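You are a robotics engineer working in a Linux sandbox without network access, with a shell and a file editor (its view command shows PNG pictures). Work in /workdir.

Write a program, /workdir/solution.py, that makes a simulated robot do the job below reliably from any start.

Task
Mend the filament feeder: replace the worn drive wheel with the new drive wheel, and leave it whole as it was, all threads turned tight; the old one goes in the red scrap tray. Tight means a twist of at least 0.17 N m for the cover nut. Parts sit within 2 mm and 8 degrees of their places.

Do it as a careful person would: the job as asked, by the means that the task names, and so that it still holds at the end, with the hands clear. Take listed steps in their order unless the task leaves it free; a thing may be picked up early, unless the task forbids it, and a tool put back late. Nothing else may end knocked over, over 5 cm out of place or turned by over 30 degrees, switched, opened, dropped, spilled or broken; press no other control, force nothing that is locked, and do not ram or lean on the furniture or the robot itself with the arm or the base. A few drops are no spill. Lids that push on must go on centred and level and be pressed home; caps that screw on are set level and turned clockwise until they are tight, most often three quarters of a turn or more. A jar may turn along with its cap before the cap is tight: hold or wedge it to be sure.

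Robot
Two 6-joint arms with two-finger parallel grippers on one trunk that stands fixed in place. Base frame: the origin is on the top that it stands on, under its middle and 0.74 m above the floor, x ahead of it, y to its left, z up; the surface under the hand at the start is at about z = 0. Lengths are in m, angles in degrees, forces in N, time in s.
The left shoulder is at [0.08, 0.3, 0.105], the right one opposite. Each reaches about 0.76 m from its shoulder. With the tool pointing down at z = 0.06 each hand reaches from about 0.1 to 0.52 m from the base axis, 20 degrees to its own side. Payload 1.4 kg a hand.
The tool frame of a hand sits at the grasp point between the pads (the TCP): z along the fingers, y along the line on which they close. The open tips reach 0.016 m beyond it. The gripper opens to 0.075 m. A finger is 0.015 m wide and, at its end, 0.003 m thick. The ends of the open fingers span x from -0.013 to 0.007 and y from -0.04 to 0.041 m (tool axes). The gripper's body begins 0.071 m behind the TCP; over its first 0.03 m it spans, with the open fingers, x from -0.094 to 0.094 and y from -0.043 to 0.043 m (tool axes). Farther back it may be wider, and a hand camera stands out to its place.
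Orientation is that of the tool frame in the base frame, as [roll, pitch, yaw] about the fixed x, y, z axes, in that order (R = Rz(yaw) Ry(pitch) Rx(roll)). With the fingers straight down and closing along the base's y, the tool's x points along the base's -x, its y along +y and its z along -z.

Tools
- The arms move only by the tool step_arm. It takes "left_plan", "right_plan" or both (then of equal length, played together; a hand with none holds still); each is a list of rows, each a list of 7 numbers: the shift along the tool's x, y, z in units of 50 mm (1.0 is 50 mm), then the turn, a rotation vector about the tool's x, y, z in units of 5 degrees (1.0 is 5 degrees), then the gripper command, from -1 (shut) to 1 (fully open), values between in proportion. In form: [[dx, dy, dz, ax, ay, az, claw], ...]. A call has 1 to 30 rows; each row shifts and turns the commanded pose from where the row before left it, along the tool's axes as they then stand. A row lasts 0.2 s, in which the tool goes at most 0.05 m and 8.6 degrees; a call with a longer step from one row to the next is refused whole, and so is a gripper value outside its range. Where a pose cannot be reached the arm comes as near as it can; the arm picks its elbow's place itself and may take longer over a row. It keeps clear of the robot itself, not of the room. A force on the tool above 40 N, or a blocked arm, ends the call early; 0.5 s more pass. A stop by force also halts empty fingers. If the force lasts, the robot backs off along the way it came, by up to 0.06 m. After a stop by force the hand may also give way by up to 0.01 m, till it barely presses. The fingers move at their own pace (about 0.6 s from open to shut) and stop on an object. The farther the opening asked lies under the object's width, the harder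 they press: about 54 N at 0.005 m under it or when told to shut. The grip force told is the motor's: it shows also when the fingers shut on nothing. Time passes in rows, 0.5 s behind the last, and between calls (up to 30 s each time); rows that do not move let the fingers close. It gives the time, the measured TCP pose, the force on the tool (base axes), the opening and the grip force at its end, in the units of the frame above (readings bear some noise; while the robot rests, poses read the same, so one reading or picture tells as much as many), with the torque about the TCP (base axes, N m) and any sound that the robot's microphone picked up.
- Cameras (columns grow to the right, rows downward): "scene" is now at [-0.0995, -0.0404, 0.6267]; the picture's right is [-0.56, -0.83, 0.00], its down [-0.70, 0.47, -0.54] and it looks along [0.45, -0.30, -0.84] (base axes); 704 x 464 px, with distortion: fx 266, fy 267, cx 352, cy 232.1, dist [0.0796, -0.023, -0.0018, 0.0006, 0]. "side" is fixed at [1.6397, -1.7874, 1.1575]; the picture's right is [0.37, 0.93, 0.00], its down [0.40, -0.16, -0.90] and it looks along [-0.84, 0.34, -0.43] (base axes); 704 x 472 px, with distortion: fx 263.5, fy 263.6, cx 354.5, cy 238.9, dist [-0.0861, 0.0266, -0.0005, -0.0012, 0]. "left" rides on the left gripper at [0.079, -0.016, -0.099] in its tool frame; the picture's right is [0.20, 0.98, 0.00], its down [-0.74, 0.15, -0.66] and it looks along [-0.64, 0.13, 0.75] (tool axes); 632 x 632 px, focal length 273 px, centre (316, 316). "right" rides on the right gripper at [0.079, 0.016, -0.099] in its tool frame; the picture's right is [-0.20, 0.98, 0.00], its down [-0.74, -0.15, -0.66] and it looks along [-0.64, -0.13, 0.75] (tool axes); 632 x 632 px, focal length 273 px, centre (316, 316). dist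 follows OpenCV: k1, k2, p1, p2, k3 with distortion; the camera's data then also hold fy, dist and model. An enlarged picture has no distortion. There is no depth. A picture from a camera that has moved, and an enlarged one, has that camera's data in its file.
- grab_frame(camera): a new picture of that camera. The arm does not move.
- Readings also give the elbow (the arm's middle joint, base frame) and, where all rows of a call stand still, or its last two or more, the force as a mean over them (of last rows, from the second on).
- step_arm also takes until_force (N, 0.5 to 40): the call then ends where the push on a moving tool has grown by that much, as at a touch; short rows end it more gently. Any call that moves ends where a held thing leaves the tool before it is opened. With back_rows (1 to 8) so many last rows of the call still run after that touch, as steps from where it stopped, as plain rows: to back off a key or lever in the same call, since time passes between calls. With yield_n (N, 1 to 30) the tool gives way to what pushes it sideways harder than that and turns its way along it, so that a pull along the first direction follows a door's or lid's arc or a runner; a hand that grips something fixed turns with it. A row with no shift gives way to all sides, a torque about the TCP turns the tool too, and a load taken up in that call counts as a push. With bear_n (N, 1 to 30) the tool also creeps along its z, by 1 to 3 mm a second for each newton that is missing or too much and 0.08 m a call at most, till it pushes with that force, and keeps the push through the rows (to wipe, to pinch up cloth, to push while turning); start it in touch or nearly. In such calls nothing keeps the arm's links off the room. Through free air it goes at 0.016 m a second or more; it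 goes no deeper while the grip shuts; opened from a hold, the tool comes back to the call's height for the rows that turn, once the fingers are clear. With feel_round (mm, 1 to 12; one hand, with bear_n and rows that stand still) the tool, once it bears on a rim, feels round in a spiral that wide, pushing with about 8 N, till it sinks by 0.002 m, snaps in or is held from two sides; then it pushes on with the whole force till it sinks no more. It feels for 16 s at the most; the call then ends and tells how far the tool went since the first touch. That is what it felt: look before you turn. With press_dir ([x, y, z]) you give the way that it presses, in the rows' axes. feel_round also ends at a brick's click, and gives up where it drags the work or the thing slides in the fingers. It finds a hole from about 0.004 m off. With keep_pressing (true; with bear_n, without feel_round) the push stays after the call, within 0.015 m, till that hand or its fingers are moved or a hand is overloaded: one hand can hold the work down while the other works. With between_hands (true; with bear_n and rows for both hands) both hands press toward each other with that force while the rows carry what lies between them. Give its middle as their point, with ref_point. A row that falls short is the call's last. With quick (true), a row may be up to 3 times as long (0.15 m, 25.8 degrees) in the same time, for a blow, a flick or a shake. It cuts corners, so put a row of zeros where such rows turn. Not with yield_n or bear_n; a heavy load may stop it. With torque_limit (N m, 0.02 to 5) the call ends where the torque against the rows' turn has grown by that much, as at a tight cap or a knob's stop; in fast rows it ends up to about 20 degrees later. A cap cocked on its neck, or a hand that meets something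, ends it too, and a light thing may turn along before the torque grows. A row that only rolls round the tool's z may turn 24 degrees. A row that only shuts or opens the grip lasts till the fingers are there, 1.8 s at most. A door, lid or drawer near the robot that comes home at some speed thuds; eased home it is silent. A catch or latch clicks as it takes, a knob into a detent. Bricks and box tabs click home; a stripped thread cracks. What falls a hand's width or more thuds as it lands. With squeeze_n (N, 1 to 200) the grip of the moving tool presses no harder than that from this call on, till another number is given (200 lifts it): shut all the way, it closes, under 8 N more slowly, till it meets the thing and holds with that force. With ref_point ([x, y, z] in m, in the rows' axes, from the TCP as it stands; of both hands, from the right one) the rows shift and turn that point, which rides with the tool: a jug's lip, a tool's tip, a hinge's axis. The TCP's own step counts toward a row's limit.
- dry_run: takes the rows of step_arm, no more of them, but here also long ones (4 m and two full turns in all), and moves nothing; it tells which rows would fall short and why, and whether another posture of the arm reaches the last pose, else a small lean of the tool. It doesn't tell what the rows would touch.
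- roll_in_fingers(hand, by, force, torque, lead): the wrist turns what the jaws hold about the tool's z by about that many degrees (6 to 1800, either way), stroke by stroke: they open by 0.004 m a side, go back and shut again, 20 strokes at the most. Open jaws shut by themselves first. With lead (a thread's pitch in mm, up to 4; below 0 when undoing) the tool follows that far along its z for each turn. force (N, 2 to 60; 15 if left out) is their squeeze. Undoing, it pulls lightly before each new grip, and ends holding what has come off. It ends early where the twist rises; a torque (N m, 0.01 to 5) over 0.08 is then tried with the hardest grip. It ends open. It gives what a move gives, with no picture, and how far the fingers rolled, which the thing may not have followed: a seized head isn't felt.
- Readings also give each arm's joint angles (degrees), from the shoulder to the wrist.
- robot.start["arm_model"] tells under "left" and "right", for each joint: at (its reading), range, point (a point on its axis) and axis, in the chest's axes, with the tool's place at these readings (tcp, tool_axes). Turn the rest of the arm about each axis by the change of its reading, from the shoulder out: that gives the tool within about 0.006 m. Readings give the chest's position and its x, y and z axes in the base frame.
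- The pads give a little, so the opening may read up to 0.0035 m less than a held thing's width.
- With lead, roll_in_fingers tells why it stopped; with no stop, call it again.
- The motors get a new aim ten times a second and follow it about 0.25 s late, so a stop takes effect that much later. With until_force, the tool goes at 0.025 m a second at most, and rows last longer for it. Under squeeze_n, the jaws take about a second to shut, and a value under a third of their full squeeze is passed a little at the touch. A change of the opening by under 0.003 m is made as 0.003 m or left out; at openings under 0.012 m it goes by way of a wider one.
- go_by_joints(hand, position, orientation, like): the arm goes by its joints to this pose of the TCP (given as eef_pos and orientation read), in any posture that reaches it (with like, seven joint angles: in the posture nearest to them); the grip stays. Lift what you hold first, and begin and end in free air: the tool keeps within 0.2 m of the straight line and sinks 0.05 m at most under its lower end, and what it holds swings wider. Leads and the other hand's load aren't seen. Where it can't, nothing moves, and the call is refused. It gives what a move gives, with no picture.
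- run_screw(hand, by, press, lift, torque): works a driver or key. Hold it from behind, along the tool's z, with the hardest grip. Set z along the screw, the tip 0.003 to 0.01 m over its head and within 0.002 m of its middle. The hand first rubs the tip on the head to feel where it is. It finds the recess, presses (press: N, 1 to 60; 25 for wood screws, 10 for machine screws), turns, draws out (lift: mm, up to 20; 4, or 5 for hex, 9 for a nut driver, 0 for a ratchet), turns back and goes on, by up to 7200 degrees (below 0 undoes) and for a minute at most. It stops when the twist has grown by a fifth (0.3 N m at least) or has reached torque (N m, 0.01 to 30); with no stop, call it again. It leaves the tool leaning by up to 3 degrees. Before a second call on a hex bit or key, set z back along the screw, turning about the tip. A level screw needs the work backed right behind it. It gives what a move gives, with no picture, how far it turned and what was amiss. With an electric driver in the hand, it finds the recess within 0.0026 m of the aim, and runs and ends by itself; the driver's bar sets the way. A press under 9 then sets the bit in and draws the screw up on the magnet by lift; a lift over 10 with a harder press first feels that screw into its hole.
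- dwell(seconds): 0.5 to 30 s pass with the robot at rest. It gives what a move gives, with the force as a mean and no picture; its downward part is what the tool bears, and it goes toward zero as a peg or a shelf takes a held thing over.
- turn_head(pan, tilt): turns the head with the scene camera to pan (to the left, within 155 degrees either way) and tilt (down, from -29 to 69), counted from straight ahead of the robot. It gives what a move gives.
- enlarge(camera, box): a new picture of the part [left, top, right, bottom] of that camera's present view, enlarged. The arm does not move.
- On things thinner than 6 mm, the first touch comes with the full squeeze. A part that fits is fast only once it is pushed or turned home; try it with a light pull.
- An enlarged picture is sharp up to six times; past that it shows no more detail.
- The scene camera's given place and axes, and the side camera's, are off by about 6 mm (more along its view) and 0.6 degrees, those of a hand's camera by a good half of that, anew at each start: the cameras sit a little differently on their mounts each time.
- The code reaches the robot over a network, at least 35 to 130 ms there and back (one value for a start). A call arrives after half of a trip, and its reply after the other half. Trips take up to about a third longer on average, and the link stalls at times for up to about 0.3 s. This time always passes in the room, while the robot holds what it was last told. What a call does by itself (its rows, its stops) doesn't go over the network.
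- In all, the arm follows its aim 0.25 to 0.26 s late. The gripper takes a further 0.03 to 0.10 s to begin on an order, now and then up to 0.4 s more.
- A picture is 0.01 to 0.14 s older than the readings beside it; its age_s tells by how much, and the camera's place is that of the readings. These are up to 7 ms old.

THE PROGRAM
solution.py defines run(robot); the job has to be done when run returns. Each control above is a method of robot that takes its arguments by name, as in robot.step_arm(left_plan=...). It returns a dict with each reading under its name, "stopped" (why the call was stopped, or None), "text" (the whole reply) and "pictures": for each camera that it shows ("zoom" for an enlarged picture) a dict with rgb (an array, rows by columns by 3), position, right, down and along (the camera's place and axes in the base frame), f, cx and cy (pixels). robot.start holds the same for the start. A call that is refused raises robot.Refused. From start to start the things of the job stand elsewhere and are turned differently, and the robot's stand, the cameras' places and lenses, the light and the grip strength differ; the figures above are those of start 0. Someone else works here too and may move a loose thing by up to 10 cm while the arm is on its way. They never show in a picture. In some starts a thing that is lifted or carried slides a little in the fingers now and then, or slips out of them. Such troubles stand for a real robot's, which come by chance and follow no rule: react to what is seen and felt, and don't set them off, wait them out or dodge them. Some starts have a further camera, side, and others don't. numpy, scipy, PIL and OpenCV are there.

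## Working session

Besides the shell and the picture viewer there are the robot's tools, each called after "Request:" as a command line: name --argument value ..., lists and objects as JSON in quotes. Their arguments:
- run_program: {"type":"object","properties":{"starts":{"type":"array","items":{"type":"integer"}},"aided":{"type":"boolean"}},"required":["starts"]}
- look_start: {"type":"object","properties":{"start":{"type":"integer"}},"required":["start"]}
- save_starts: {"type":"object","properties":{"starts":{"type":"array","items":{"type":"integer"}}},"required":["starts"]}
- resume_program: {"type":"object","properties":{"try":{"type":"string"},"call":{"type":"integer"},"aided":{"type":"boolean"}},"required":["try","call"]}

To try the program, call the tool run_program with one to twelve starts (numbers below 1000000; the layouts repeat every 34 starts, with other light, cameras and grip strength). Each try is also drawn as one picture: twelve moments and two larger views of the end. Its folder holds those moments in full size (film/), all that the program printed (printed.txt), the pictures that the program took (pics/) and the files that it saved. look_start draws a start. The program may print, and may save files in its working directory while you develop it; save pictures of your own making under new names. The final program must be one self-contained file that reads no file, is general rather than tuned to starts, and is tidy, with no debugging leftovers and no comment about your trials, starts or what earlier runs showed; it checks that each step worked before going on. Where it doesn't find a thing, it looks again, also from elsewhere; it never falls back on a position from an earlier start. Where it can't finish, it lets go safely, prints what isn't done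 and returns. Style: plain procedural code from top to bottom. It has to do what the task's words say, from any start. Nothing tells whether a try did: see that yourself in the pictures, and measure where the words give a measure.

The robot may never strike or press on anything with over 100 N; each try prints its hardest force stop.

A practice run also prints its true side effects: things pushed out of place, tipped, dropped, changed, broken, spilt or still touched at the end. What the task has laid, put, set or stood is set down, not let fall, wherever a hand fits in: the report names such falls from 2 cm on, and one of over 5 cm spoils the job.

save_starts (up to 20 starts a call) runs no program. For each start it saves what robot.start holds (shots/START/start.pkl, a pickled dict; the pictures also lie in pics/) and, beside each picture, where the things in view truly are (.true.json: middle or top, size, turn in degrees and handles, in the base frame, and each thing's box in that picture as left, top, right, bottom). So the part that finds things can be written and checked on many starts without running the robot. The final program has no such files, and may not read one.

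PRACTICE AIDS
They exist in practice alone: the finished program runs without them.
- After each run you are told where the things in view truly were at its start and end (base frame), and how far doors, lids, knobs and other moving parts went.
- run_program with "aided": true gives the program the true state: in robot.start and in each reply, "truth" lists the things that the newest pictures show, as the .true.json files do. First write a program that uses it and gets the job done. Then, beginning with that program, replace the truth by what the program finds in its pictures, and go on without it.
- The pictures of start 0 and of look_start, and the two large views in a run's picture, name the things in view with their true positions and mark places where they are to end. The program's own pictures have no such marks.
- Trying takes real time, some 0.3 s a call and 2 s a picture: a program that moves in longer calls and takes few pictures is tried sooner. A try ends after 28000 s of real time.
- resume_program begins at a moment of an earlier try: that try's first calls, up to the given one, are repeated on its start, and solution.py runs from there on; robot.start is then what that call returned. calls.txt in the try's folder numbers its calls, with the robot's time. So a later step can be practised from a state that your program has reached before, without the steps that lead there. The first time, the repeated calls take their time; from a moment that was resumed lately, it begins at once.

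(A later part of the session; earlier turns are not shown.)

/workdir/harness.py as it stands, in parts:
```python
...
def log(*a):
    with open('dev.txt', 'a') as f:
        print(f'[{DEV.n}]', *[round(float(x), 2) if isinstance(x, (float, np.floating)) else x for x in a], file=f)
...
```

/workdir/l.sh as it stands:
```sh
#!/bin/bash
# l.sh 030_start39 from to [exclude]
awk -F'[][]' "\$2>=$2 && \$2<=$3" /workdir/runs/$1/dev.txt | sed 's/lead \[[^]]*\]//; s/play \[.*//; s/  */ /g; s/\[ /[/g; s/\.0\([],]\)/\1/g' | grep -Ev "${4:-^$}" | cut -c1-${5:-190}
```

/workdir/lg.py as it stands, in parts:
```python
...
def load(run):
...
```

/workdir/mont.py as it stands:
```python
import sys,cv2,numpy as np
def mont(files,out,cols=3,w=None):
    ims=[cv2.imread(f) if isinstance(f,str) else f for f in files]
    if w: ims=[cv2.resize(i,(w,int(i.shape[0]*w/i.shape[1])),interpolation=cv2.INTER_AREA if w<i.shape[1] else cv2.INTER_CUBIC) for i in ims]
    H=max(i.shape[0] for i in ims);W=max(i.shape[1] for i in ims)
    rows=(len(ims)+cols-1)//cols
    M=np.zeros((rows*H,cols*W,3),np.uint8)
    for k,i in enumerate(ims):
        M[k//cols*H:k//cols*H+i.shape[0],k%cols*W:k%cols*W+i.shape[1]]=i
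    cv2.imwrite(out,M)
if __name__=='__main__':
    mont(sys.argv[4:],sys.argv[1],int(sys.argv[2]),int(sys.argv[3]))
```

```bash
cd /workdir && cat task.py main.py
```

```text
FINE, FAIR, ROUGH = (.5, 1, .5, .7), (.8, 1, .7, 1.5), (2, 1.5, 1, 2)
GENTLE, HARDEST = 35, 200
TRIES = 8
def before_shoulder(reach, bearing):
    return upright(S.shoulders[S.hand] + turn([0, 0, bearing]) @ (reach, 0, 35), bearing + 180)
def sightings():
    """Matches of the feeder: by the head's camera, where there is one, and then by each hand's."""
    if S.has_head:
        yield match([overview()], FEEDER_MARKS, 180)
        for pan in (0, -45, 45):
            S.robot.turn_head(pan=pan, tilt=55)
            yield match([overview()], FEEDER_MARKS, 180)
    for hand, inward in (('right', 1), ('left', -1)):
        take_arm(hand)
        home, found = hand_pose(), []
        for reach, bearing in ((270, 10), (170, 20), (230, 35)):
            travel(before_shoulder(reach, inward * bearing))
            found.append(match([snap(WHOLE)], FEEDER_MARKS, 180))
            log('hand sighting', hand, found[-1][1], found[-1][0][:2, 3])
            if found[-1][1] > .66:
                break
        travel(home)
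        relax()
        yield max(found, key=lambda m: m[1])
def find_feeder():
    """Looks for the feeder and takes the arm on its side."""
    best = .56
    for pose, score in sightings():
        log('feeder match', score)
        if score > best:
            S.feeder, best = pose, score
        if best > .62:
            break
    if S.feeder is None:
        raise Hopeless('the feeder is not to be seen')
    take_arm('left' if S.feeder[1, 3] > 0 else 'right')
def over_feeder(point, roll):
    """The upright pose at a point of the feeder with the wrist rolled about this far."""
    point = carry(S.feeder, point)
    out = point - S.points[0]
    return upright(point, np.degrees(np.arctan2(out[1], out[0])) + 180 + roll)
def measure_up():
    """Looks at the feeder from several sides, to learn where it and the hand truly are, and at what stands round it."""
    face_feeder()
    S.views, S.finger_views, S.fitted = [], [], np.zeros(16)
    pictures = [(overview(), None)] if S.has_head else []
    travel(raised(hand_pose(), 140 - hand_pose()[2, 3]), over_feeder((0, 0, 140), 0))
    pose, score = match([snap(WHOLE)], FEEDER_MARKS, 180)
    log('hand match', score, gap(S.feeder, pose))
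    S.feeder = S.feeder0 = pose if score > .5 else S.feeder
    for roll in (0, 85, -85, 40, -40, 20):
        travel(over_feeder((0, 0, 138 - 4 * len(S.views)), roll))
        p = snap(NEAR if S.views else WIDE)
        see_fingers(p)
        see_feeder(p, len(S.views) < 3, True)
        pictures.append((snap(WHOLE), S.q))
        if S.has_head:
            pictures.append((overview(), None))
        log(S.fitted, len(S.finger_views))
        if len(S.views) == 4:
            break
    if len(S.views) < 3:
        raise Hopeless('the feeder cannot be made out from near by')
    for p, q in pictures:
        if q is not None:
            p['view'] = S.mount @ inv(hand_pose(q))
        for X in (slab(75, 55, 0, 0, 7), slab(58, 31, 0, 0, 95)):
            paint(p['hidden'], p, carry(p['view'] @ S.feeder, X), 2)
    pictures = [p for p, _ in pictures]
    S.tray, tray = match(pictures, TRAY_MARKS, 180)
    S.leaflet, leaflet = match(pictures, LEAFLET_MARKS, 360)
    log('tray', tray, S.tray[:3, 3], yaw_of(S.tray), 'leaflet', leaflet, S.leaflet[:3, 3], yaw_of(S.leaflet))
    if leaflet < .58:
        S.leaflet = None
def height(part):
    return carry(inv(S.feeder) @ pose_of(part), part.middle)[2] - part.height / 2
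def off_centre(part):
    return np.hypot(*(inv(S.feeder @ part.seat) @ pose_of(part))[:2, 3])
def close_on(part, squeeze, pose):
    for force in sorted({GENTLE, squeeze}):
        grip(0, squeeze_n=force)
    part.grasp = inv(hand_pose()) @ pose
    if abs(S.width - span_of(part) + 1) > 2.2:
        S.shunned.append(hand_pose())
        grip(span_of(part) + 13)
        travel(raised(hand_pose(), 25), pace=6)
        part.pose, part.state = pose, 'lost'
        raise Trouble(f'the fingers missed the {part.name}')
    part.grasp[1, 3] -= carry(part.grasp, part.middle)[1]
    if part.grasp[2, 2] > 0 and not part.sided:
        part.grasp = part.grasp @ part.over
    S.held, S.shunned = part, []
    log('closed', part.name, rel())
def let_go():
    part, S.held = S.held, None
    part.pose = hand_pose() @ part.grasp
    if abs(S.force[2]) > 3:
        relax()
    grip(part.width + 13)
def leave(part, state):
    let_go()
    part.state = state
    travel(raised(hand_pose(), part.height + 10), pace=6)
def reach_round(part, goal):
    """Brings the open fingers down round a part that is on the feeder."""
    above = raised(goal, part.bite + 5)
    S.opening = part.width + 13
    go_over(above)
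    see_feeder(snap(NEAR), learn=True)
    settle(above, (1.5, 3, 1, 1.5))
    travel(goal, pace=5)
    see_feeder(snap(NEAR))
    settle(goal, FAIR)
def take_hold(part, rise=0.0):
    """Grips a part that is on its pin, this far above its seat."""
    pose = raised(S.feeder @ part.seat, rise)
    reach_round(part, grasp_for(part, pose, part.bite))
    close_on(part, HARDEST if part.kind in ('knob', 'bearing') else GENTLE, pose)
def draw_up(part):
    """Pulls the held part straight up till it is clear of its pin, the harder the tighter it sits."""
    goal = raised(hand_pose(), part.entry + 9 - height(part))
    for _ in range(9):
        travel(goal, pace=4)
        log('draw', rel())
        if height(part) > part.entry + 3:
            part.state = 'loose'
            return
        if S.force[2] < -34:
            break
        goal = raised(goal, 5)
    raise Trouble(f'the {part.name} does not come off')
def regrip_nut(nut, way, squeeze):
    """Winds the open hand back round the nut and grips it anew; gives the grip's point and the room for a stroke."""
    point = carry(S.feeder @ nut.seat, (0, 0, 18.5 + nut.rise))
    if S.held:
        let_go()
    spin(point, -way * room_to_turn(point, -way))
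    settle(upright(point, yaw_of(hand_pose())), (1.5, 1.2, 1.2, 5))
    close_on(nut, squeeze, raised(S.feeder @ nut.seat, nut.rise))
    return point, room_to_turn(point, way)
def comes_up():
    """Tries the held part with a light pull."""
    before = hand_pose()
    travel(raised(before, 8), pace=4)
    log('pulled', rel())
    if hand_pose()[2, 3] > before[2, 3] + 4:
        return True
    travel(before)
    return False
def unscrew(nut):
    reach_round(nut, over_feeder(carry(nut.seat, (0, 0, 18.5 + nut.rise)), -100))
    for stroke in range(16):
        point, by = regrip_nut(nut, -1, GENTLE if stroke else HARDEST)
        rise = min(by / 360, 6 - nut.rise)
        spin(point, -by, rise)
        nut.rise += rise
        log('turned', nut.rise, S.reply['time'], rel())
        if nut.rise > 5.5 and comes_up():
            return draw_up(nut)
    leave(nut, 'lost')
    raise Trouble('a cover nut does not come loose')
def set_down(part, goal):
    """Lowers the held part till it bears on what is under it, and lets go."""
    go_over(raised(goal, 9))
    settle(raised(goal, 7), ROUGH)
    for _ in range(5):
        goal = raised(goal, -3)
        travel(goal, pace=3)
        log('down', rel(), gap(hand_pose(), goal))
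        if hand_pose()[2, 3] > goal[2, 3] + 2.5:
            break
    leave(part, 'loose')
def park(part):
    upright_enough = skew_of(part) < LEAN
    if upright_enough:
        see_held()
    set_down(part, best_of(ways_to_lay(part, free_spot(part)), part.width + 16, obstacles())[0])
    pose = recognise(part, part.pose) if upright_enough else None
    part.pose, part.state = (part.pose, 'lost') if pose is None else (pose, 'loose')
def pick_up(part):
    """Takes a loose part, after a last look at it from just above."""
    goal, lift = grasp_for(part, part.pose, part.height - 1), np.ptp(carry(part.pose, part.body)[:, 2])
    part.grasp = inv(goal) @ part.pose
    S.opening = span_of(part) + 16
    go_over(raised(goal, lift + 12))
    pose = recognise(part, part.pose)
    if pose is None and just_found(part):
        pose = part.pose
    if pose is None:
        part.state = 'lost'
        raise Trouble(f'the {part.name} is not where it was')
    change, part.pose = pose @ inv(part.pose), pose
    if tilt_of(frame(turn(turn_of(change) * (1, 1, 0)))) > 30 and part.sided:
        raise Trouble(f'the {part.name} lies the other way round')
    goal = (change if part.kind == 'cover' else frame(t=carry(pose, part.middle) - carry(inv(change) @ pose, part.middle))) @ goal
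    settle(raised(goal, lift + 5), ROUGH)
    travel(goal, pace=5)
    settle(goal, FAIR, tries=4)
    close_on(part, GENTLE, pose)
    travel(raised(hand_pose(), 20), pace=6)
def fetch(part, skew=8):
    """Gets the part to hang square in the fingers, right side up, unless it turns out to be on its pin."""
    for _ in range(12):
        if S.held is part:
            if skew_of(part) < LEAN:
                see_held()
            if skew_of(part) < skew:
                return
            park(part)
        elif part.state == 'lost':
            find(part)
        elif part.state == 'loose':
            pick_up(part)
        else:
            return
    raise Trouble(f'the {part.name} cannot be set upright')
def lies_in_tray(part):
    x, y, z = np.abs(carry(inv(S.tray) @ pose_of(part), part.middle))
    return part is not S.held and x < 66 and y < 46 and z < 24
def scrap(part):
    """Lays the part in the tray unless it is there, and looks at it there."""
    if part.state == 'lost':
        find(part)
    if just_found(part):
        find_tray()
        if lies_in_tray(part):
            return
    if not lies_in_tray(part):
        fetch(part, LEAN)
        find_tray()
        see_held()
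        options = [(np.hypot(x, y) / 10, T) for x, y, z in grid(range(-36, 37, 18), (-18, 0, 18), [3])
                   for _, T in ways_to_lay(part, S.tray @ flat(x, y, z), 20)]
        set_down(part, best_of(options, part.width + 13, obstacles())[0])
    look_at(carry(part.pose, (0, 0, 20)), backs=(-15, 15))
    if recognise(part, part.pose) is None:
        part.state = 'lost'
        raise Trouble(f'the {part.name} is not in the tray')
def thread_on(part, depth, pushes):
    """Lowers the held part over its pin till it has entered by this depth; gives the part's pose at the height of the bench."""
    options = ways_to_lay(part, S.feeder @ raised(part.seat, 10 * (part.kind == 'wheel')))
    if part.kind == 'nut':
        options = [(abs(wrap(yaw_of(T) - yaw_of(over_feeder(part.seat[:3, 3], 95)))) / 5, T) for _, T in options]
    foot = best_of(options, part.width + 13, obstacles())[0] @ part.grasp
    foot[2, 3] = S.feeder[2, 3]
    go_over(raised(foot, part.entry + 8) @ inv(part.grasp))
    for _ in range(6):
        see_held()
        for _ in range(3):
            see_feeder(snap(NEAR))
            before = S.q
            if settle(raised(foot, part.entry + 3.5) @ inv(part.grasp), FINE, part.grasp[:3, 3]) and S.q is before:
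                break
        log('aimed', part.name, rel(), where(part))
        for push in pushes:
            travel(raised(foot, part.entry - push) @ inv(part.grasp), pace=2)
            log('sunk', height(part), rel(), where(part))
            if height(part) < part.entry - depth and off_centre(part) < 2.5:
                return foot
            if off_centre(part) > 1.4:
                break
        travel(raised(foot, part.entry + 5) @ inv(part.grasp), pace=4)
    park(part)
    raise Trouble(f'the {part.name} does not go on')
def push_down(part, foot, level):
    """Brings the threaded part's underside down to this level, the harder the tighter it goes."""
    S.heard = ''
    for push in range(1, 45, 6):
        travel(raised(foot, level - push) @ inv(part.grasp), pace=4)
        log('pushed', height(part), rel(), where(part))
        if height(part) < level + 1 or S.force[2] > 30 or 'snap' in S.heard:
            break
def press_home(knob):
    """Presses on the knob with the fingertips till it snaps on."""
    top = over_feeder(carry(knob.seat, (0, 0, knob.height + 16)), 0)
    grip(13)
    go_over(raised(top, 5))
    for push in range(10, 70, 8):
        travel(raised(top, -push), pace=4)
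        log('pressed', rel(), where(knob))
        if S.force[2] > 31 or 'snap' in S.heard:
            break
    travel(raised(top, 12), pace=6)
    grip(knob.width + 13)
def start_nut(nut):
    """Sets the held nut on its stud and turns it, till a pull shows that it has taken the thread."""
    for _ in range(4):
        foot = thread_on(nut, -1, (5,))
        by = room_to_turn(hand_pose()[:3, 3], 1, 100)
        travel(*[foot @ flat(0, 0, nut.entry - 6, -yaw) @ inv(nut.grasp) for yaw in np.linspace(0, by, 8)])
        log('started', by, height(nut), rel(), where(nut))
        if not comes_up():
            nut.rise = 6 - by / 360
            return
    park(nut)
    raise Trouble('a cover nut does not take the thread')
def put_on(part):
    if part.kind in ('bearing', 'knob'):
        grip(0, squeeze_n=HARDEST)
        push_down(part, thread_on(part, 3.5, (7, 15, 23, 30)), part.seat[2, 3] - 2 * (part is S.knob))
    elif part.kind == 'nut':
        start_nut(part)
    else:
        push_down(part, thread_on(part, 7, (12,)), max(part.seat[2, 3], 52))
    leave(part, 'fitted')
def seat_wheel(wheel, level):
    """Turns the wheel under a light push till its socket takes the shaft's hexagon."""
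    goal = min((S.feeder @ upright((0, 0, level + 27), yaw) for yaw in (35, 215)), key=lambda T: strain(T) + strain(T @ flat(0, 0, 0, 70)))
    reach_round(wheel, goal)
    close_on(wheel, GENTLE, S.feeder @ flat(0, 0, level))
    for _ in range(9):
        spin(goal[:3, 3] - (0, 0, 6), 8, swing=3)
        log('wheel', height(wheel), rel())
        if height(wheel) < level - 3:
            break
def tighten(nut):
    """Turns the nut by small steps with the hardest grip; tells whether the twist rose well above what is asked."""
    point, _ = regrip_nut(nut, 1, HARDEST)
    yaw, twists = yaw_of(hand_pose()), [0]
    for by in range(3, 42, 3):
        travel(upright(point, yaw - by))
        twists.append(S.torque[2])
        if np.mean(twists[-2:]) > .35:
            break
    log('twists', np.array(twists), where(nut))
    return np.mean(sorted(twists)[-2:]) > .29
def screw_on(nut):
    """Starts the nut, tries it with a pull, runs it down and tightens it."""
    reach_round(nut, over_feeder(carry(nut.seat, (0, 0, 18.5 + nut.rise)), 100))
    for _ in range(16):
        starting, due = nut.rise > 5.5, nut.rise == 0
        point, by = regrip_nut(nut, 1, GENTLE)
        sink = min(by / 360, nut.rise)
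        spin(point - (0, 0, 5 * starting), by, -sink)
        nut.rise -= sink
        log('turned', nut.rise, S.torque[2], S.lead[5], rel())
        if starting and comes_up():
            draw_up(nut)
            raise Trouble('a cover nut did not take the thread')
        if (due or S.torque[2] > .13 and nut.rise < 2) and tighten(nut):
            return leave(nut, 'fitted')
    leave(nut, 'lost')
    raise Trouble('a cover nut does not get tight')
def remove(part):
    """Takes a part off and lays it on the bench, or the worn wheel in the tray."""
    if part.state == 'lost':
        find(part)
    if part.state == 'fitted' and part.kind == 'nut':
        unscrew(part)
    elif part.state == 'fitted':
        take_hold(part, part.rise)
        draw_up(part)
    if part is S.worn:
        return scrap(part)
    if not S.held and distance(carry(part.pose, part.body), [block(S.feeder, slab(62, 36, 0, 30, 99))]).min() < 10:
        pick_up(part)
    if S.held:
        park(part)
    if part.state == 'lost':
        raise Trouble(f'the {part.name} is not where it was laid')
def refit(part):
    """Puts a part in its place and makes it fast, and looks whether it sits right."""
    fetch(part)
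    if S.held:
        checkpoint(part.name + ' held')
        put_on(part)
    if part.kind == 'nut':
        screw_on(part)
    if part is S.knob and 'snap' not in S.heard:
        press_home(part)
    home = part.seat[2, 3]
    for slack in (1.5, 1.8, 2.1, 2.4):
        level = level_of(part)
        if level is None:
            part.state = 'lost'
            raise Trouble(f'the {part.name} is not in its place')
        part.rise = max(level - home, 0)
        if part.rise < slack:
            return
        if part.kind == 'nut':
            break
        if part.kind == 'wheel' and part.rise > 6:
            seat_wheel(part, level)
        else:
            take_hold(part, part.rise)
            push_down(part, S.feeder, home - 2)
        leave(part, 'fitted')
    raise Trouble(f'the {part.name} does not go home')
def persist(step, *part):
    for tries_left in reversed(range(TRIES)):
        try:
            if S.held and S.held.state == 'fitted':
                leave(S.held, 'fitted')
            return step(*part)
        except Trouble as trouble:
            log('TROUBLE', trouble, *map(where, part))
            checkpoint('trouble')
            if not tries_left:
                raise Hopeless(trouble)
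def withdraw():
    """Takes the open hand away from the feeder and the tray."""
    grip(75)
    poses = [upright(S.shoulders[S.hand] + turn([0, 0, bearing]) @ (230, 0, 35), bearing + 180) for bearing in range(-45, 46, 15)]
    room = [min(np.linalg.norm(gap(T, thing)[:2]) for thing in (S.feeder, S.tray) if thing is not None) for T in poses]
    go_over(best_of([(-min(r, 200) / 10, T) for r, T in zip(room, poses)], 75, obstacles())[0])
def let_go_safely():
    """Sets down what the hand holds, leaving it on its pin if it is on one, and draws back."""
    for _ in range(3):
        try:
            if S.held and S.held.state == 'fitted':
                leave(S.held, 'fitted')
            elif S.held:
                park(S.held)
            return withdraw()
        except (Trouble, S.robot.Refused) as trouble:
            print(f'While drawing back: {trouble}.')
def begin(robot):
    vars(S).clear()
    S.robot, S.start, S.reply = robot, robot.start, robot.start
    S.hand = S.held = S.feeder = S.tray = S.leaflet = None
    S.tint, S.heard, S.shunned = {}, '', []
    S.has_head, S.scene_view = 'head pan, tilt' in robot.start, inv(camera_pose(robot.start['pictures']['scene']))
    S.shoulders = {hand: np.array(arm['point'][0]) * (1000, 1000, 0) + (0, 0, 105) for hand, arm in robot.start['arm_model'].items()}
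    list_parts()
    S.todo = [(remove, part) for part in (S.knob, *S.nuts, S.cover, S.bearing, S.worn)]
    S.todo += [(refit, part) for part in (S.new, S.bearing, S.cover, *S.nuts, S.knob)] + [(scrap, S.worn)]
def run(robot):
    begin(robot)
    try:
        find_feeder()
        persist(measure_up)
        persist(find_tray)
        persist(find, S.new)
        while S.todo:
            checkpoint('next')
            persist(*S.todo[0])
            del S.todo[0]
        print('The feeder is mended and the worn wheel is in the scrap tray.')
    except (Trouble, Hopeless, robot.Refused) as reason:
        print(f'Stopped, as {reason}. Not done:', ', '.join(f'{step.__name__} the {part.name}' for step, part in S.todo))
    if S.feeder is not None:
        let_go_safely()
```

```bash
cd /workdir && cat harness.py; ./l.sh 042_start92 255 300
```

```text
import pickle, os, time as _time
np.set_printoptions(suppress=True, linewidth=220, precision=2)
DEV = SimpleNamespace(n=0, trueF=None)
TRIES = 5
def log(*a):
    with open('dev.txt', 'a') as f:
        print(f'[{DEV.n}]', *[round(float(x), 2) if isinstance(x, (float, np.floating)) else x for x in a], file=f)
def _state():
    d = {k: v for k, v in vars(S).items() if k not in ('robot', 'start', 'reply')}
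    d['todo'] = [(f.__name__, [q is p for q in S.parts].index(True)) for f, p in S.todo]
    return d
DEV.rate, DEV.kinds, DEV.drops, DEV.rng = 0, (), {}, None
def inject(kw):
    part = S.held
    if not DEV.rate or part is None or S.opening or part.kind not in DEV.kinds: return False
    rows = kw[S.hand + '_plan']; key = (len(S.todo))
    if DEV.drops.get(key, 0) >= DEV.most: return False
    for k in range(len(rows)):
        if np.abs(rows[k][:6]).max() > .03 and DEV.rng.random() < DEV.rate and part.state != 'fitted':
            rows = [list(r) for r in rows[:k + 2]]
            for r in rows[k:]: r[6] = (part.width + 8) / 37.5 - 1
            kw[S.hand + '_plan'] = rows; DEV.drops[key] = DEV.drops.get(key, 0) + 1
            return True
    return False
class Spy:
    def __init__(s, robot): s.r = robot; s.start = robot.start; s.Refused = robot.Refused
    def __getattr__(s, name):
        def f(**kw):
            with open('states.pks', 'ab') as fh: pickle.dump((DEV.n, _state()), fh)
            DEV.n += 1
            drop = name == 'step_arm' and inject(kw)
            try:
                r = getattr(s.r, name)(**kw)
                if drop:
                    h = S.hand; s.r.step_arm(**{h + '_plan': [[0] * 6 + [kw[h + '_plan'][-1][6]]] * 2})
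                    r = s.r.step_arm(**{h + '_plan': [[0] * 6 + [-1]] * 3})
                    r = dict(s.r.go_by_joints(hand=h, position=r[h + '_eef_pos'], orientation=r[h + '_orientation'], like=r[h + '_joint angles']), stopped='INJECTED drop'); DEV.n += 3
            except s.r.Refused as e:
                log('REFUSED', name, e); raise
            d = {k: v for k, v in r.items() if k != 'pictures'}
            d.update(n=DEV.n, name=name, kw=kw)
            for c, p in (r.get('pictures') or {}).items():
                d['cam'] = {k: v for k, v in p.items() if k != 'rgb'}; d['file'] = f'c{DEV.n:03d}.png'; cv2.imwrite(d['file'], p['rgb'][..., ::-1], [cv2.IMWRITE_PNG_COMPRESSION, 1])
                d['S'] = {k: v for k, v in _state().items() if k not in ('views', 'finger_views', 'free')}
            with open('log.pks', 'ab') as fh: pickle.dump(d, fh)
            if r.get('stopped'): log('STOPPED', name, r['stopped'])
            extra = [l for l in r.get('text', '').split('\n') if not l.startswith(('time:', 'stops so far', 'stopped in', 'left_', 'right_', 'chest', 'head pan', 'left joints allow', 'right joints allow')) and 'it has an f' not in l and l]
            if extra and name not in ('enlarge', 'grab_frame'): log('TEXT', name, extra)
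            return r
        return f
def checkpoint(tag):
    with open('states.pks', 'ab') as fh: pickle.dump((DEV.n, _state()), fh)
    log('CHECKPOINT', tag)
def rel():
    T = inv(S.feeder) @ hand_pose()
    return f"tip {carry(T,[0,0,10])} lean {np.degrees(T[:2,2])} yaw {yaw_of(T):.1f} w {S.width:.1f} F {S.force} M {S.torque} lead {S.lead} j6 {S.q[5]:.0f}"
def at(x, y, z, yaw):
    return S.feeder @ upright((x, y, z), yaw)
def fyaw(): return yaw_of(inv(S.feeder) @ hand_pose())
NAMES = {'new wheel': 'new drive', 'worn wheel': 'worn drive', 'cover': 'feeder cover', 'bearing': 'bearing', 'cover nut': 'cover nut', 'feed knob': 'knob'}
def true_poses(part, camera=None):
    out = []
    for t in S.robot.r.grab_frame(camera=camera or S.hand).get('truth', []):
        if 'centre' in t and NAMES[part.name] in t['name']: out.append((np.array(t['centre']) * 1e3, t['yaw'], t['tilt']))
    DEV.n += 1
    return out
def true_frame():
    return DEV.trueF if abs(wrap(yaw_of(DEV.trueF) - yaw_of(S.feeder))) < 90 else DEV.trueF @ flat(0, 0, 0, 180)
def where(part):
    if pose_of(part) is None: return ''
    if DEV.trueF is None or DEV.rate and part is S.held: return f'BELIEF {carry(inv(S.feeder) @ pose_of(part), part.middle)} tilt {tilt_of(pose_of(part)):.0f}'
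    F = true_frame(); B = inv(S.feeder) @ pose_of(part); b = carry(B, part.middle)
    c = [(carry(inv(F), c), wrap(y - yaw_of(DEV.trueF)), t) for c, y, t in true_poses(part) + (true_poses(part, 'scene') if part.state == 'lost' else [])]
    if not c: return f'BELIEF {b} TRUE unseen'
    c = min(c, key=lambda c: np.linalg.norm(c[0] - b))
    return f'BELIEF {b} yaw {yaw_of(B):.1f} tilt {tilt_of(B):.1f} TRUE {c[0]} yaw {c[1]:.0f} tilt {c[2]}'
real_run = run
def run(robot):
    t = [t for t in robot.start.get('truth', []) if t['name'] == 'feeder cover']
    DEV.trueF = flat(t[0]['centre'][0] * 1e3, t[0]['centre'][1] * 1e3, 0, t[0]['yaw']) if t else None
    pickle.dump(robot.start, open('start.pkl', 'wb'))
    DEV.rng = np.random.default_rng(int(robot.start['pictures']['scene']['rgb'].sum()) + getattr(DEV, 'seed', 0))
    real_run(Spy(robot))
    log('END', S.reply['time'], len(S.todo))
def resume(robot, run, call):
    import json
    with open(f'/workdir/runs/{run}/states.pks', 'rb') as fh:
        while True:
            DEV.n, d = pickle.load(fh)
            if DEV.n == call: break
    S.heard, S.shunned, S.has_head = '', [], True
    vars(S).update(d); S.robot = Spy(robot)
    if S.hand + '_eef_pos' in robot.start: note(robot.start)
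    else: note(S.robot.dwell(seconds=.5))
    S.start = pickle.load(open(f'/workdir/runs/{run}/start.pkl', 'rb')); pickle.dump(S.start, open('start.pkl', 'wb'))
    old = S.parts; held = S.held; list_parts()
    for a, b in zip(old, S.parts):
        b.state, b.pose, b.grasp, b.rise = a.state, a.pose, a.grasp, getattr(a, 'rise', 0)
        if a is held: S.held = b
    S.todo = [(globals()[f], S.parts[k]) for f, k in S.todo]
    if 'truth' in robot.start:
        tr = json.load(open(f'/workdir/shots/{int(run.split("start")[1]) % 34}/pics/000_scene.true.json'))
        t = [t for t in (tr if isinstance(tr, list) else tr['things']) if t['name'] == 'feeder cover']
        DEV.trueF = flat(t[0]['centre'][0] * 1e3, t[0]['centre'][1] * 1e3, 0, t[0]['yaw']) if t else S.feeder
def work():
    global persist
    for name in ('begin', 'find_feeder'): globals()[name] = lambda *a: None
    old = persist
    persist = lambda step, *a: None if step in (measure_up, find_tray, find) else old(step, *a)
    real_run(S.robot)
    log('END', S.reply['time'], len(S.todo))
[255] see cover 1.0 170 [0.3 -0.16 0.34 0.15 0.38 0.03]
[255] held [0.47 0.16 12.23] [0.03 -0.01] 43.4
[256] spot cover 41.59 [168. -144. 0.]
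[261] down tip [168.56 -142.81 7.04] lean [0.06 0.3 ] yaw 135.2 w 43.4 F [0.3 -0.2 5. ] M [0.13 -0.05 0.04] j6 -53 [1.25 1.02 -3.3 0.16 -0.25 -0.03]
[265] see cover 0.99 270 [-0.44 -0.27 0.65 0.28 0.16 -0.14]
[265] CHECKPOINT next
[268] feeder 0.98 316 [0.27 0.03 0.12 -0.12 -0.18 0.04] 
[271] feeder 0.99 329 [-0.46 -0.05 -0.16 -0.02 0.09 -0. ] 
[273] STOPPED step_arm stopped in row 1 (right hand): the force on the tool passed its limit at 40 N (the readings are from after the stop); the commanded pose is now the measured one
[273] TROUBLE the hand could not get where it was sent BELIEF [0. -0. 64.5] tilt 0
[273] CHECKPOINT trouble
[276] feeder 0.91 257 [0.17 1.07 0.55 -1.46 -0.15 0.26] 
[279] feeder 0.91 271 [0.34 1.59 0.67 -1.4 -0.02 -0. ] 
[282] closed bearing tip [0.37 0.09 67.62] lean [0.09 0.28] yaw 79.8 w 26.6 F [1.1 -1.3 0.6] M [-0.03 -0.01 -0.04] j6 -38
[283] draw tip [1.33 0.94 92.47] lean [0.98 1.09] yaw 79.8 w 26.6 F [-3.8 -1.6 -12.5] M [0. -0.03 -0.01] j6 -38
[284] draw tip [0.64 -0.71 114.27] lean [-0.03 -0.01] yaw 79.9 w 26.6 F [-0.1 0.7 -0.5] M [0.01 -0.04 0.03] j6 -38
[285] see bearing 0.99 191 [-0.11 -0.92 1.16 0.81 0.17 0. ]
[285] held [-0.98 0.06 12.11] [-0.47 0.36] 26.6
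[286] spot bearing 22.57 [-120. 36. 0.]
[290] down tip [-119.05 37.58 6.53] lean [0.36 -0.39] yaw 79.8 w 26.6 F [-0.4 1.1 3.1] M [-0.04 -0.01 -0.02] j6 -54 [0.99 -0.09 -2.93 0.05 -0.16 -0.01]
[294] see bearing 0.96 341 [0.41 0.25 0.51 0.74 0.24 -0. ]
[294] CHECKPOINT next
[297] feeder 0.98 318 [0.26 -0.91 -0.59 0.81 0.14 -0.05] 
[300] feeder 0.99 336 [-0.25 -0.08 0.06 0.06 0.08 0.05] 
```

```bash
cd /workdir && cat > t92.py <<'E'
import pickle, numpy as np
np.set_printoptions(suppress=True, precision=3, linewidth=200)
with open('runs/042_start92/log.pks','rb') as f:
    while True:
        try: d=pickle.load(f)
        except EOFError: break
        if 266<=d['n']<=283 and d['name']=='step_arm':
            rows=np.array(d['kw']['right_plan'])
            print(d['n'], d['time'], len(rows), (rows[:,:3].sum(0)*50), rows[:,3:6].sum(0)*5, rows[-1,6], {k:v for k,v in d['kw'].items() if 'plan' not in k})
            print('    ', np.array(d['right_eef_pos'])*1000, d['right_orientation'], d['right_contact_force'], d['right_grip_width'], d['right_joint angles'])
E
python3 t92.py; cat runs/042_start92/printed.txt | tail -20; ls runs/042_start92 | grep -v png | head -20
```

```text
266 618.9 30 [  89.187 -163.621  -78.792] [ -0.489  -0.657 125.625] 0.093333 {}
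     [ 360.6 -275.1  120.2] [180.0, -0.4, 155.4] [1.6, -0.6, 0.6] 0.0412 [1.1, 15.4, 0.0, 88.3, 76.7, 89.8, 25.7]
267 620.8 7 [ -4.288 -15.357  41.693] [1.14  1.622 9.558] 0.093333 {}
     [ 357.5 -290.8   86.2] [-179.8, -0.5, 144.9] [0.3, -0.1, 1.3] 0.0412 [-2.8, 14.5, 0.0, 97.1, 68.9, 89.9, 32.3]
269 622.0 2 [  0.469   2.543 -11.67 ] [-1.718 -1.393  0.949] 0.093333 {}
     [ 358.4 -288.5   86.9] [179.5, -0.8, 144.1] [1.1, 0.1, 0.2] 0.0412 [-2.9, 14.4, 0.0, 97.1, 68.8, 89.2, 33.1]
270 623.6 5 [-0.962 -3.994 24.294] [ 2.42   1.048 -0.216] 0.093333 {}
     [ 359.1 -289.4   75.3] [179.9, -0.6, 144.1] [-0.4, 0.7, 0.0] 0.0412 [-2.8, 15.1, 0.0, 98.9, 66.4, 89.6, 33.1]
272 624.7 2 [  0.672   0.495 -12.278] [-1.327 -0.872 -0.446] 0.093333 {}
     [ 358.7 -289.6   75.8] [179.9, -0.6, 144.1] [1.8, -1.0, 0.4] 0.0412 [-2.9, 15.0, 0.0, 98.9, 66.6, 89.6, 33.1]
273 625.8 1 [0. 0. 0.] [0. 0. 0.] -1.0 {'squeeze_n': 35}
     [ 358.5 -289.2   76.6] [179.8, -0.6, 144.2] [-0.5, -0.5, 0.0] 0.0266 [-2.8, 14.9, 0.0, 98.8, 66.7, 89.5, 33.0]
274 633.1 30 [-1.033  1.852 -4.454] [ -0.617   0.592 -79.749] 0.093333 {}
     [ 361.4 -290.4   87. ] [179.4, -0.1, -136.6] [-1.4, -0.4, 0.2] 0.0414 [6.6, 14.8, 0.0, 96.4, 69.2, 89.6, -36.8]
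275 633.9 1 [0. 0. 0.] [0. 0. 0.] 0.093333 {}
     [ 362.2 -290.2   85.2] [179.3, -0.2, -136.7] [0.0, -0.5, -0.1] 0.0414 [6.6, 15.2, 0.0, 96.4, 69.0, 89.6, -36.7]
277 635.0 2 [  0.118   1.899 -11.679] [ 0.133 -1.968 -0.606] 0.093333 {}
     [ 362.  -289.7   87.8] [179.3, 0.3, -136.3] [2.6, -0.3, -0.3] 0.0414 [6.6, 14.7, 0.0, 96.4, 69.1, 89.3, -37.1]
278 636.6 5 [ 0.247 -1.566 24.603] [-0.617  1.432 -0.266] 0.093333 {}
     [ 362.9 -290.    74.8] [179.3, 0.4, -135.9] [-0.3, 0.5, 1.5] 0.0414 [6.5, 15.2, 0.0, 98.8, 66.2, 89.2, -37.6]
280 637.8 2 [ -0.063   1.787 -11.897] [ 0.372 -1.434  0.571] 0.093333 {}
     [ 361.9 -289.3   75.3] [178.9, 0.5, -136.0] [1.7, 0.0, -0.3] 0.0414 [6.5, 15.1, 0.0, 98.7, 66.4, 88.8, -37.5]
281 639.4 1 [0. 0. 0.] [0. 0. 0.] -1.0 {'squeeze_n': 35}
     [ 361.6 -289.1   76.1] [178.9, 0.4, -135.9] [0.7, 0.3, -0.2] 0.0269 [6.5, 15.0, 0.0, 98.6, 66.7, 88.9, -37.5]
282 640.6 1 [0. 0. 0.] [0. 0. 0.] -1.0 {'squeeze_n': 200}
     [ 361.5 -289.3   76.1] [178.9, 0.4, -136.0] [1.1, -1.3, 0.6] 0.0266 [6.5, 15.0, 0.0, 98.6, 66.7, 88.9, -37.5]
283 643.8 13 [ -2.761  -3.208 -40.146] [0.366 0.427 0.095] -1.0 {}
     [ 360.6 -289.3  100.9] [178.1, -0.5, -136.0] [-3.8, -1.6, -12.5] 0.0266 [6.5, 15.3, 0.0, 92.8, 73.4, 88.8, -37.5]
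The feeder is mended and the worn wheel is in the scrap tray.
calls.txt
dev.txt
film
log.pks
pics
printed.txt
solution.py
start.pkl
states.pks
```

```bash
cd /workdir && ./l.sh 042_start104 0 45 'see |likely' | cut -c1-220; grep -h "leaflet" runs/042_*/dev.txt | cut -c1-160; grep -h "spot" runs/042_start104/dev.txt; python3 -c "
import json
t=json.load(open('shots/2/pics/000_scene.true.json'))
for x in (t if isinstance(t,list) else t['things']): print(x['name'], x.get('centre'), x.get('yaw'), x.get('size'))
"
```

```text
[2] hand sighting right 0.54 [296. -64.]
[4] hand sighting right 0.55 [284. -68.]
[6] hand sighting right 0.57 [292. -60.]
[8] feeder match 0.57
[10] hand sighting left 0.51 [456. 348.]
[12] hand sighting left 0.52 [356. 304.]
[14] hand sighting left 0.5 [496. 448.]
[16] feeder match 0.52
[18] hand match 0.72 [-4. -8. 0. 0. 0. 3.]
[20] feeder 1.0 264 [-2.62 -4.23 0.82 -2.48 -0.62 -1.42] 
[21] [0.78 0.17 0.22 1.04 1.9 -0.13 5.22 -0.96 -2.55 0.13 0.04 -0.07 -0.9 2.85 -0.05 -0.48] 1
[23] feeder 1.0 326 [1.37 -2.67 -0.32 -0.53 -0.2 0.22] 
[24] [0.87 0.22 0.16 1.18 2.13 1.06 5.13 -0.45 -2.42 0.33 0.05 0.03 0.25 2.2 -0.06 -1.35] 2
[26] feeder 0.99 337 [-2.03 -0.23 -0.29 -0.17 0.03 -0.32] 
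[27] [0.81 -0.01 0.44 1.22 2.22 0.33 4.9 -0.61 -2.65 0.28 0.2 -0.02 -0.01 3.48 -0.09 -0.72] 3
[29] feeder 1.0 322 [1.5 -0.67 0.49 -0.01 0.11 0.08] 
[30] [0.75 -0.08 0.55 1.21 2.22 0.17 4.91 -0.58 -2.62 0.3 0.19 -0.02 0.24 3.79 -0.07 -0.58] 4
[30] tray 0.72 [572. -164. 0.] 120.0 leaflet 0.78 [320. -16. 0.] -6.0
[33] tray 0.95 [576. -164. 0.] 111.0
[42] FOUND new wheel BELIEF [-20.68 155.24 6.2 ] tilt 2
[42] CHECKPOINT next
[45] feeder 1.0 375 [0.18 0.13 -0.78 0.11 -0.02 0.04] 
[30] tray 0.72 [ 572. -164.    0.] 120.0 leaflet 0.78 [320. -16.   0.] -6.0
[30] tray 0.89 [244. -76.   0.] 126.0 leaflet 0.68 [ 372. -408.    0.] 153.0
[22] tray 0.81 [ 360. -308.    0.] 177.0 leaflet 0.79 [292. -52.   0.] -27.0
[18] tray 0.9 [ 560. -324.    0.] 144.0 leaflet 0.73 [ 316. -100.    0.] -39.0
[28] tray 0.91 [220.  36.   0.] 102.0 leaflet 0.8 [408. 308.   0.] -111.0
[18] tray 0.86 [ 492. -424.    0.] 114.0 leaflet 0.79 [ 464. -100.    0.] -54.0
[26] tray 0.69 [180.  48.   0.] 150.0 leaflet 0.77 [432. 200.   0.] -123.0
[18] tray 0.85 [ 188. -172.    0.] 144.0 leaflet 0.68 [ 316. -508.    0.] 129.0
[28] tray 0.89 [216. -72.   0.] 60.0 leaflet 0.75 [484.  84.   0.] -120.0
[18] tray 0.86 [ 344. -292.    0.] 9.0 leaflet 0.74 [500. -60.   0.] -78.0
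[18] tray 0.77 [ 244. -412.    0.] 168.0 leaflet 0.83 [ 460. -208.    0.] -48.0
[18] tray 0.86 [ 460. -372.    0.] 114.0 leaflet 0.78 [ 536. -152.    0.] -48.0
[57] spot feed knob 14.23 [-84. 108.   0.]
[155] spot cover nut 22.39 [-120.   48.    0.]
[247] spot cover nut 20.65 [132.  36.   0.]
[267] spot cover 24.5 [-96. 204.   0.]
[288] spot bearing 20.39 [12. 96.  0.]
new drive wheel [0.297, -0.226, 0.009] -136.0 [0.03, 0.03, 0.018]
feeder cover [0.295, -0.07, 0.074] -7.0 [0.116, 0.044, 0.009]
cover nut [0.249, -0.065, 0.085] -7.0 [0.024, 0.024, 0.012]
cover nut [0.34, -0.076, 0.085] -7.0 [0.024, 0.024, 0.012]
feed knob [0.295, -0.07, 0.089] -7.0 [0.032, 0.032, 0.016]
red scrap tray None -69.0 [0.134, 0.094]
leaflet [0.334, 0.096, 0.133] -7.0 [0.42, 0.193, 0.265]
red scrap tray [0.579, -0.163, 0.015] -69.0 [0.15, 0.11, 0.03]
notepad [0.802, 0.222, 0.004] 81.0 [0.21, 0.297, 0.008]
```

```bash
cd /workdir && ls runs/042_start104/film runs/042_start104/*.png | head -30; ls runs | tail -15
```

```text
runs/042_start104/c002.png
runs/042_start104/c004.png
runs/042_start104/c006.png
runs/042_start104/c010.png
runs/042_start104/c012.png
runs/042_start104/c014.png
runs/042_start104/c018.png
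runs/042_start104/c020.png
runs/042_start104/c021.png
runs/042_start104/c023.png
runs/042_start104/c024.png
runs/042_start104/c026.png
runs/042_start104/c027.png
runs/042_start104/c029.png
runs/042_start104/c030.png
runs/042_start104/c033.png
runs/042_start104/c035.png
runs/042_start104/c038.png
runs/042_start104/c039.png
runs/042_start104/c042.png
runs/042_start104/c045.png
runs/042_start104/c048.png
runs/042_start104/c056.png
runs/042_start104/c057.png
runs/042_start104/c064.png
runs/042_start104/c067.png
runs/042_start104/c071.png
runs/042_start104/c154.png
runs/042_start104/c155.png
runs/042_start104/c164.png
041_start89
041_start90
041_start93
042_start104
042_start107
042_start114
042_start122
042_start161
042_start85
042_start91
042_start92
042_start94
042_start95
042_start96
042_start97
```

```bash
cd /workdir && ls shots | tr '\n' ' '; for s in 85 161; do python3 - <<E
import pickle,numpy as np
s=pickle.load(open('runs/042_start$s/start.pkl','rb'))
for c,p in s['pictures'].items(): print($s,c,p['rgb'].shape,p['position'],p['along'],p['f'])
import cv2
cv2.imwrite('tmp_s$s.png', s['pictures']['scene']['rgb'][...,::-1])
E
done; python3 mont.py tmp_m.png 2 640 tmp_s85.png tmp_s161.png
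```

```text
0 1 10 100 101 102 103 104 105 106 107 108 109 11 110 111 112 113 114 115 116 12 127 13 14 15 16 161 17 18 19 2 20 21 22 23 24 25 26 27 28 29 3 30 31 32 33 4 5 6 7 8 9 93 85 scene (464, 704, 3) [-3.3301 -6.8391  1.2547] [-0.3221  0.9013 -0.2897] 230.1
85 right (632, 632, 3) [ 0.3211 -0.2787  0.2228] [ 0.6264 -0.1275 -0.769 ] 273.1
85 left (632, 632, 3) [0.309  0.2046 0.2302] [ 0.6307  0.1266 -0.7655] 273.1
85 side (472, 704, 3) [-3.4425 -7.5592  1.43  ] [-0.1405  0.952  -0.2721] 349.0
161 scene (464, 704, 3) [-0.0762 -1.8448  1.3105] [-0.2969  0.8096 -0.5063] 258.9
161 right (632, 632, 3) [ 0.3205 -0.2779  0.2222] [ 0.6274 -0.1256 -0.7685] 273.1
161 left (632, 632, 3) [0.227  0.2783 0.2338] [ 0.6333  0.1258 -0.7636] 273.1
161 side (472, 704, 3) [-7.3511 -1.2249  1.3117] [ 0.5146  0.802  -0.3035] 237.0
```

View /workdir/tmp_m.png

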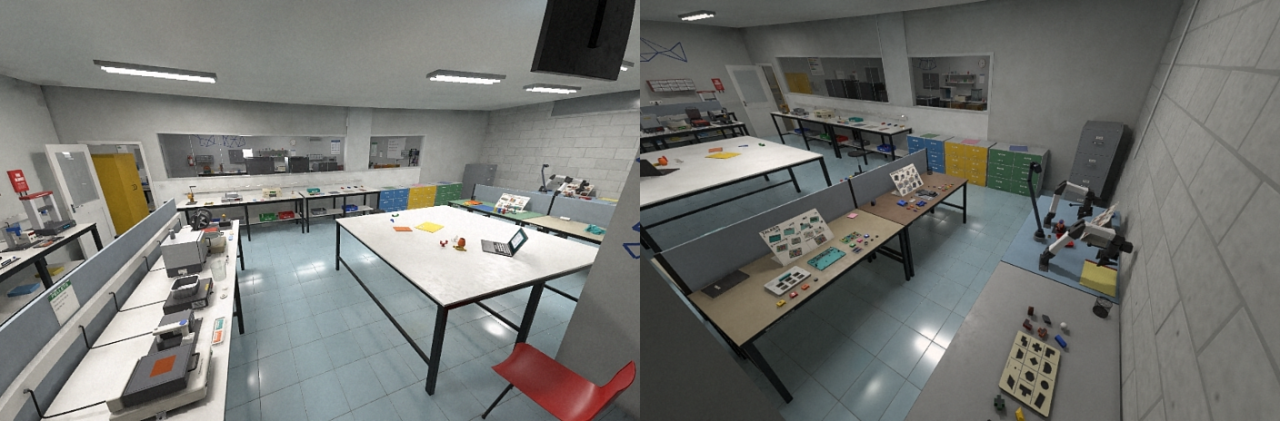

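```bash
cd /workdir && for d in runs/042_*; do echo -n "$(basename $d): "; grep -h "hand sighting\|hand match" $d/dev.txt | sed 's/\[[0-9]*\] hand sighting//; s/  */ /g' | tr '\n' ';'; echo; done
```

```text
042_start104:  right 0.54 [296. -64.]; right 0.55 [284. -68.]; right 0.57 [292. -60.]; left 0.51 [456. 348.]; left 0.52 [356. 304.]; left 0.5 [496. 448.];[18] hand match 0.72 [-4. -8. 0. 0. 0. 3.];
042_start107:  right 0.59 [ 368. -196.]; right 0.61 [ 356. -196.]; right 0.56 [468. -8.]; left 0.57 [608. 276.]; left 0.56 [524. 196.]; left 0.52 [516. 420.];[18] hand match 0.74 [12. 0. 0. 0. 0. 0.];
042_start114:  right 0.64 [ 280. -132.]; right 0.58 [ 284. -120.]; right 0.68 [ 280. -116.];[10] hand match 0.7 [0. 0. 0. 0. 0. 3.];
042_start122:  right 0.71 [ 372. -264.];[6] hand match 0.78 [4. 0. 0. 0. 0. 0.];
042_start161:  right 0.51 [476. 112.]; right 0.52 [ 308. -116.]; right 0.54 [500. -44.]; left 0.52 [432. 364.]; left 0.81 [172. 200.];[16] hand match 0.72 [-4. 8. 0. 0. 0. 0.];
042_start85:  right 0.75 [ 308. -240.];[6] hand match 0.73 [0. 0. 0. 0. 0. 0.];
042_start91:  right 0.5 [ 456. -128.]; right 0.53 [ 492. -144.]; right 0.53 [464. -12.]; left 0.8 [272. 252.];[14] hand match 0.72 [-4. 0. 0. 0. 0. 3.];
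042_start92:  right 0.74 [ 368. -288.];[6] hand match 0.82 [-4. 0. 0. 0. 0. 3.];
042_start94:  right 0.52 [ 428. -116.]; right 0.54 [ 488. -192.]; right 0.57 [240. 164.]; left 0.61 [240. 140.]; left 0.67 [236. 136.];[16] hand match 0.71 [8. 4. 0. 0. 0. 3.];
042_start95:  right 0.7 [ 280. -140.];[6] hand match 0.68 [ 4. -8. 0. 0. 0. 0.];
042_start96:  right 0.75 [ 312. -248.];[6] hand match 0.72 [0. 0. 0. 0. 0. 0.];
042_start97:  right 0.69 [ 296. -200.];[6] hand match 0.71 [-4. 0. 0. 0. 0. -3.];
```

```bash
cd /workdir && grep -h "REFUSED" runs/03[5-9]_*/dev.txt runs/04*_*/dev.txt | cut -c1-200 | sed 's/\[[0-9]*\]//' | sort | uniq -c | sort -rn | head; python3 -c "import black" 2>&1 | tail -1; python3 -c "import yapf" 2>&1 | tail -1; cat vis.py arm.py scene.py calib.py see.py find.py plan.py task.py main.py | awk 'length>120' | wc -l; python3 - <<'E'
import ast
src=''.join(open(f+'.py').read() for f in 'vis arm scene calib see find plan task main'.split())
t=ast.parse(src)
print([n.name for n in t.body if isinstance(n,ast.FunctionDef) and not ast.get_docstring(n)])
names=[n.id for n in ast.walk(t) if isinstance(n,ast.Name) and isinstance(n.ctx,ast.Load)]
print('unused', [n.name for n in t.body if isinstance(n,ast.FunctionDef) and n.name not in names])
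print('unused const', [x.id for n in t.body if isinstance(n,ast.Assign) for x in ast.walk(n.targets[0]) if isinstance(x,ast.Name) and x.id not in names])
E
```

```text
      8  REFUSED go_by_joints it found no way there; nothing moved
ModuleNotFoundError: No module named 'black'
ModuleNotFoundError: No module named 'yapf'
55
['frame', 'turn', 'turn_of', 'flat', 'carry', 'camera_pose', 'pixels', 'slab', 'drum', 'rim', 'ramp', 'likeness', 'paint', 'edge_scores', 'find_edges', 'shifted', 'jacobian', 'fingers', 'soften', 'gap', 'tool_of', 'take_arm', 'note', 'hand_pose', 'yaw_of', 'wrap', 'lag', 'relearn', 'grip', 'raised', 'grid', 'sample', 'shade', 'border', 'see_fingers', 'play_motion', 'take_up_play', 'list_parts', 'pose_of', 'picture', 'snap', 'overview', 'over_deck', 'places_to_look', 'just_found', 'tray_guesses', 'face_feeder', 'block', 'obstacles', 'reach_of', 'tilt_of', 'by_its_faces', 'span_of', 'before_shoulder', 'height', 'off_centre', 'close_on', 'let_go', 'leave', 'unscrew', 'park', 'lies_in_tray', 'put_on', 'persist', 'begin', 'run']
unused ['run']
unused const []
```

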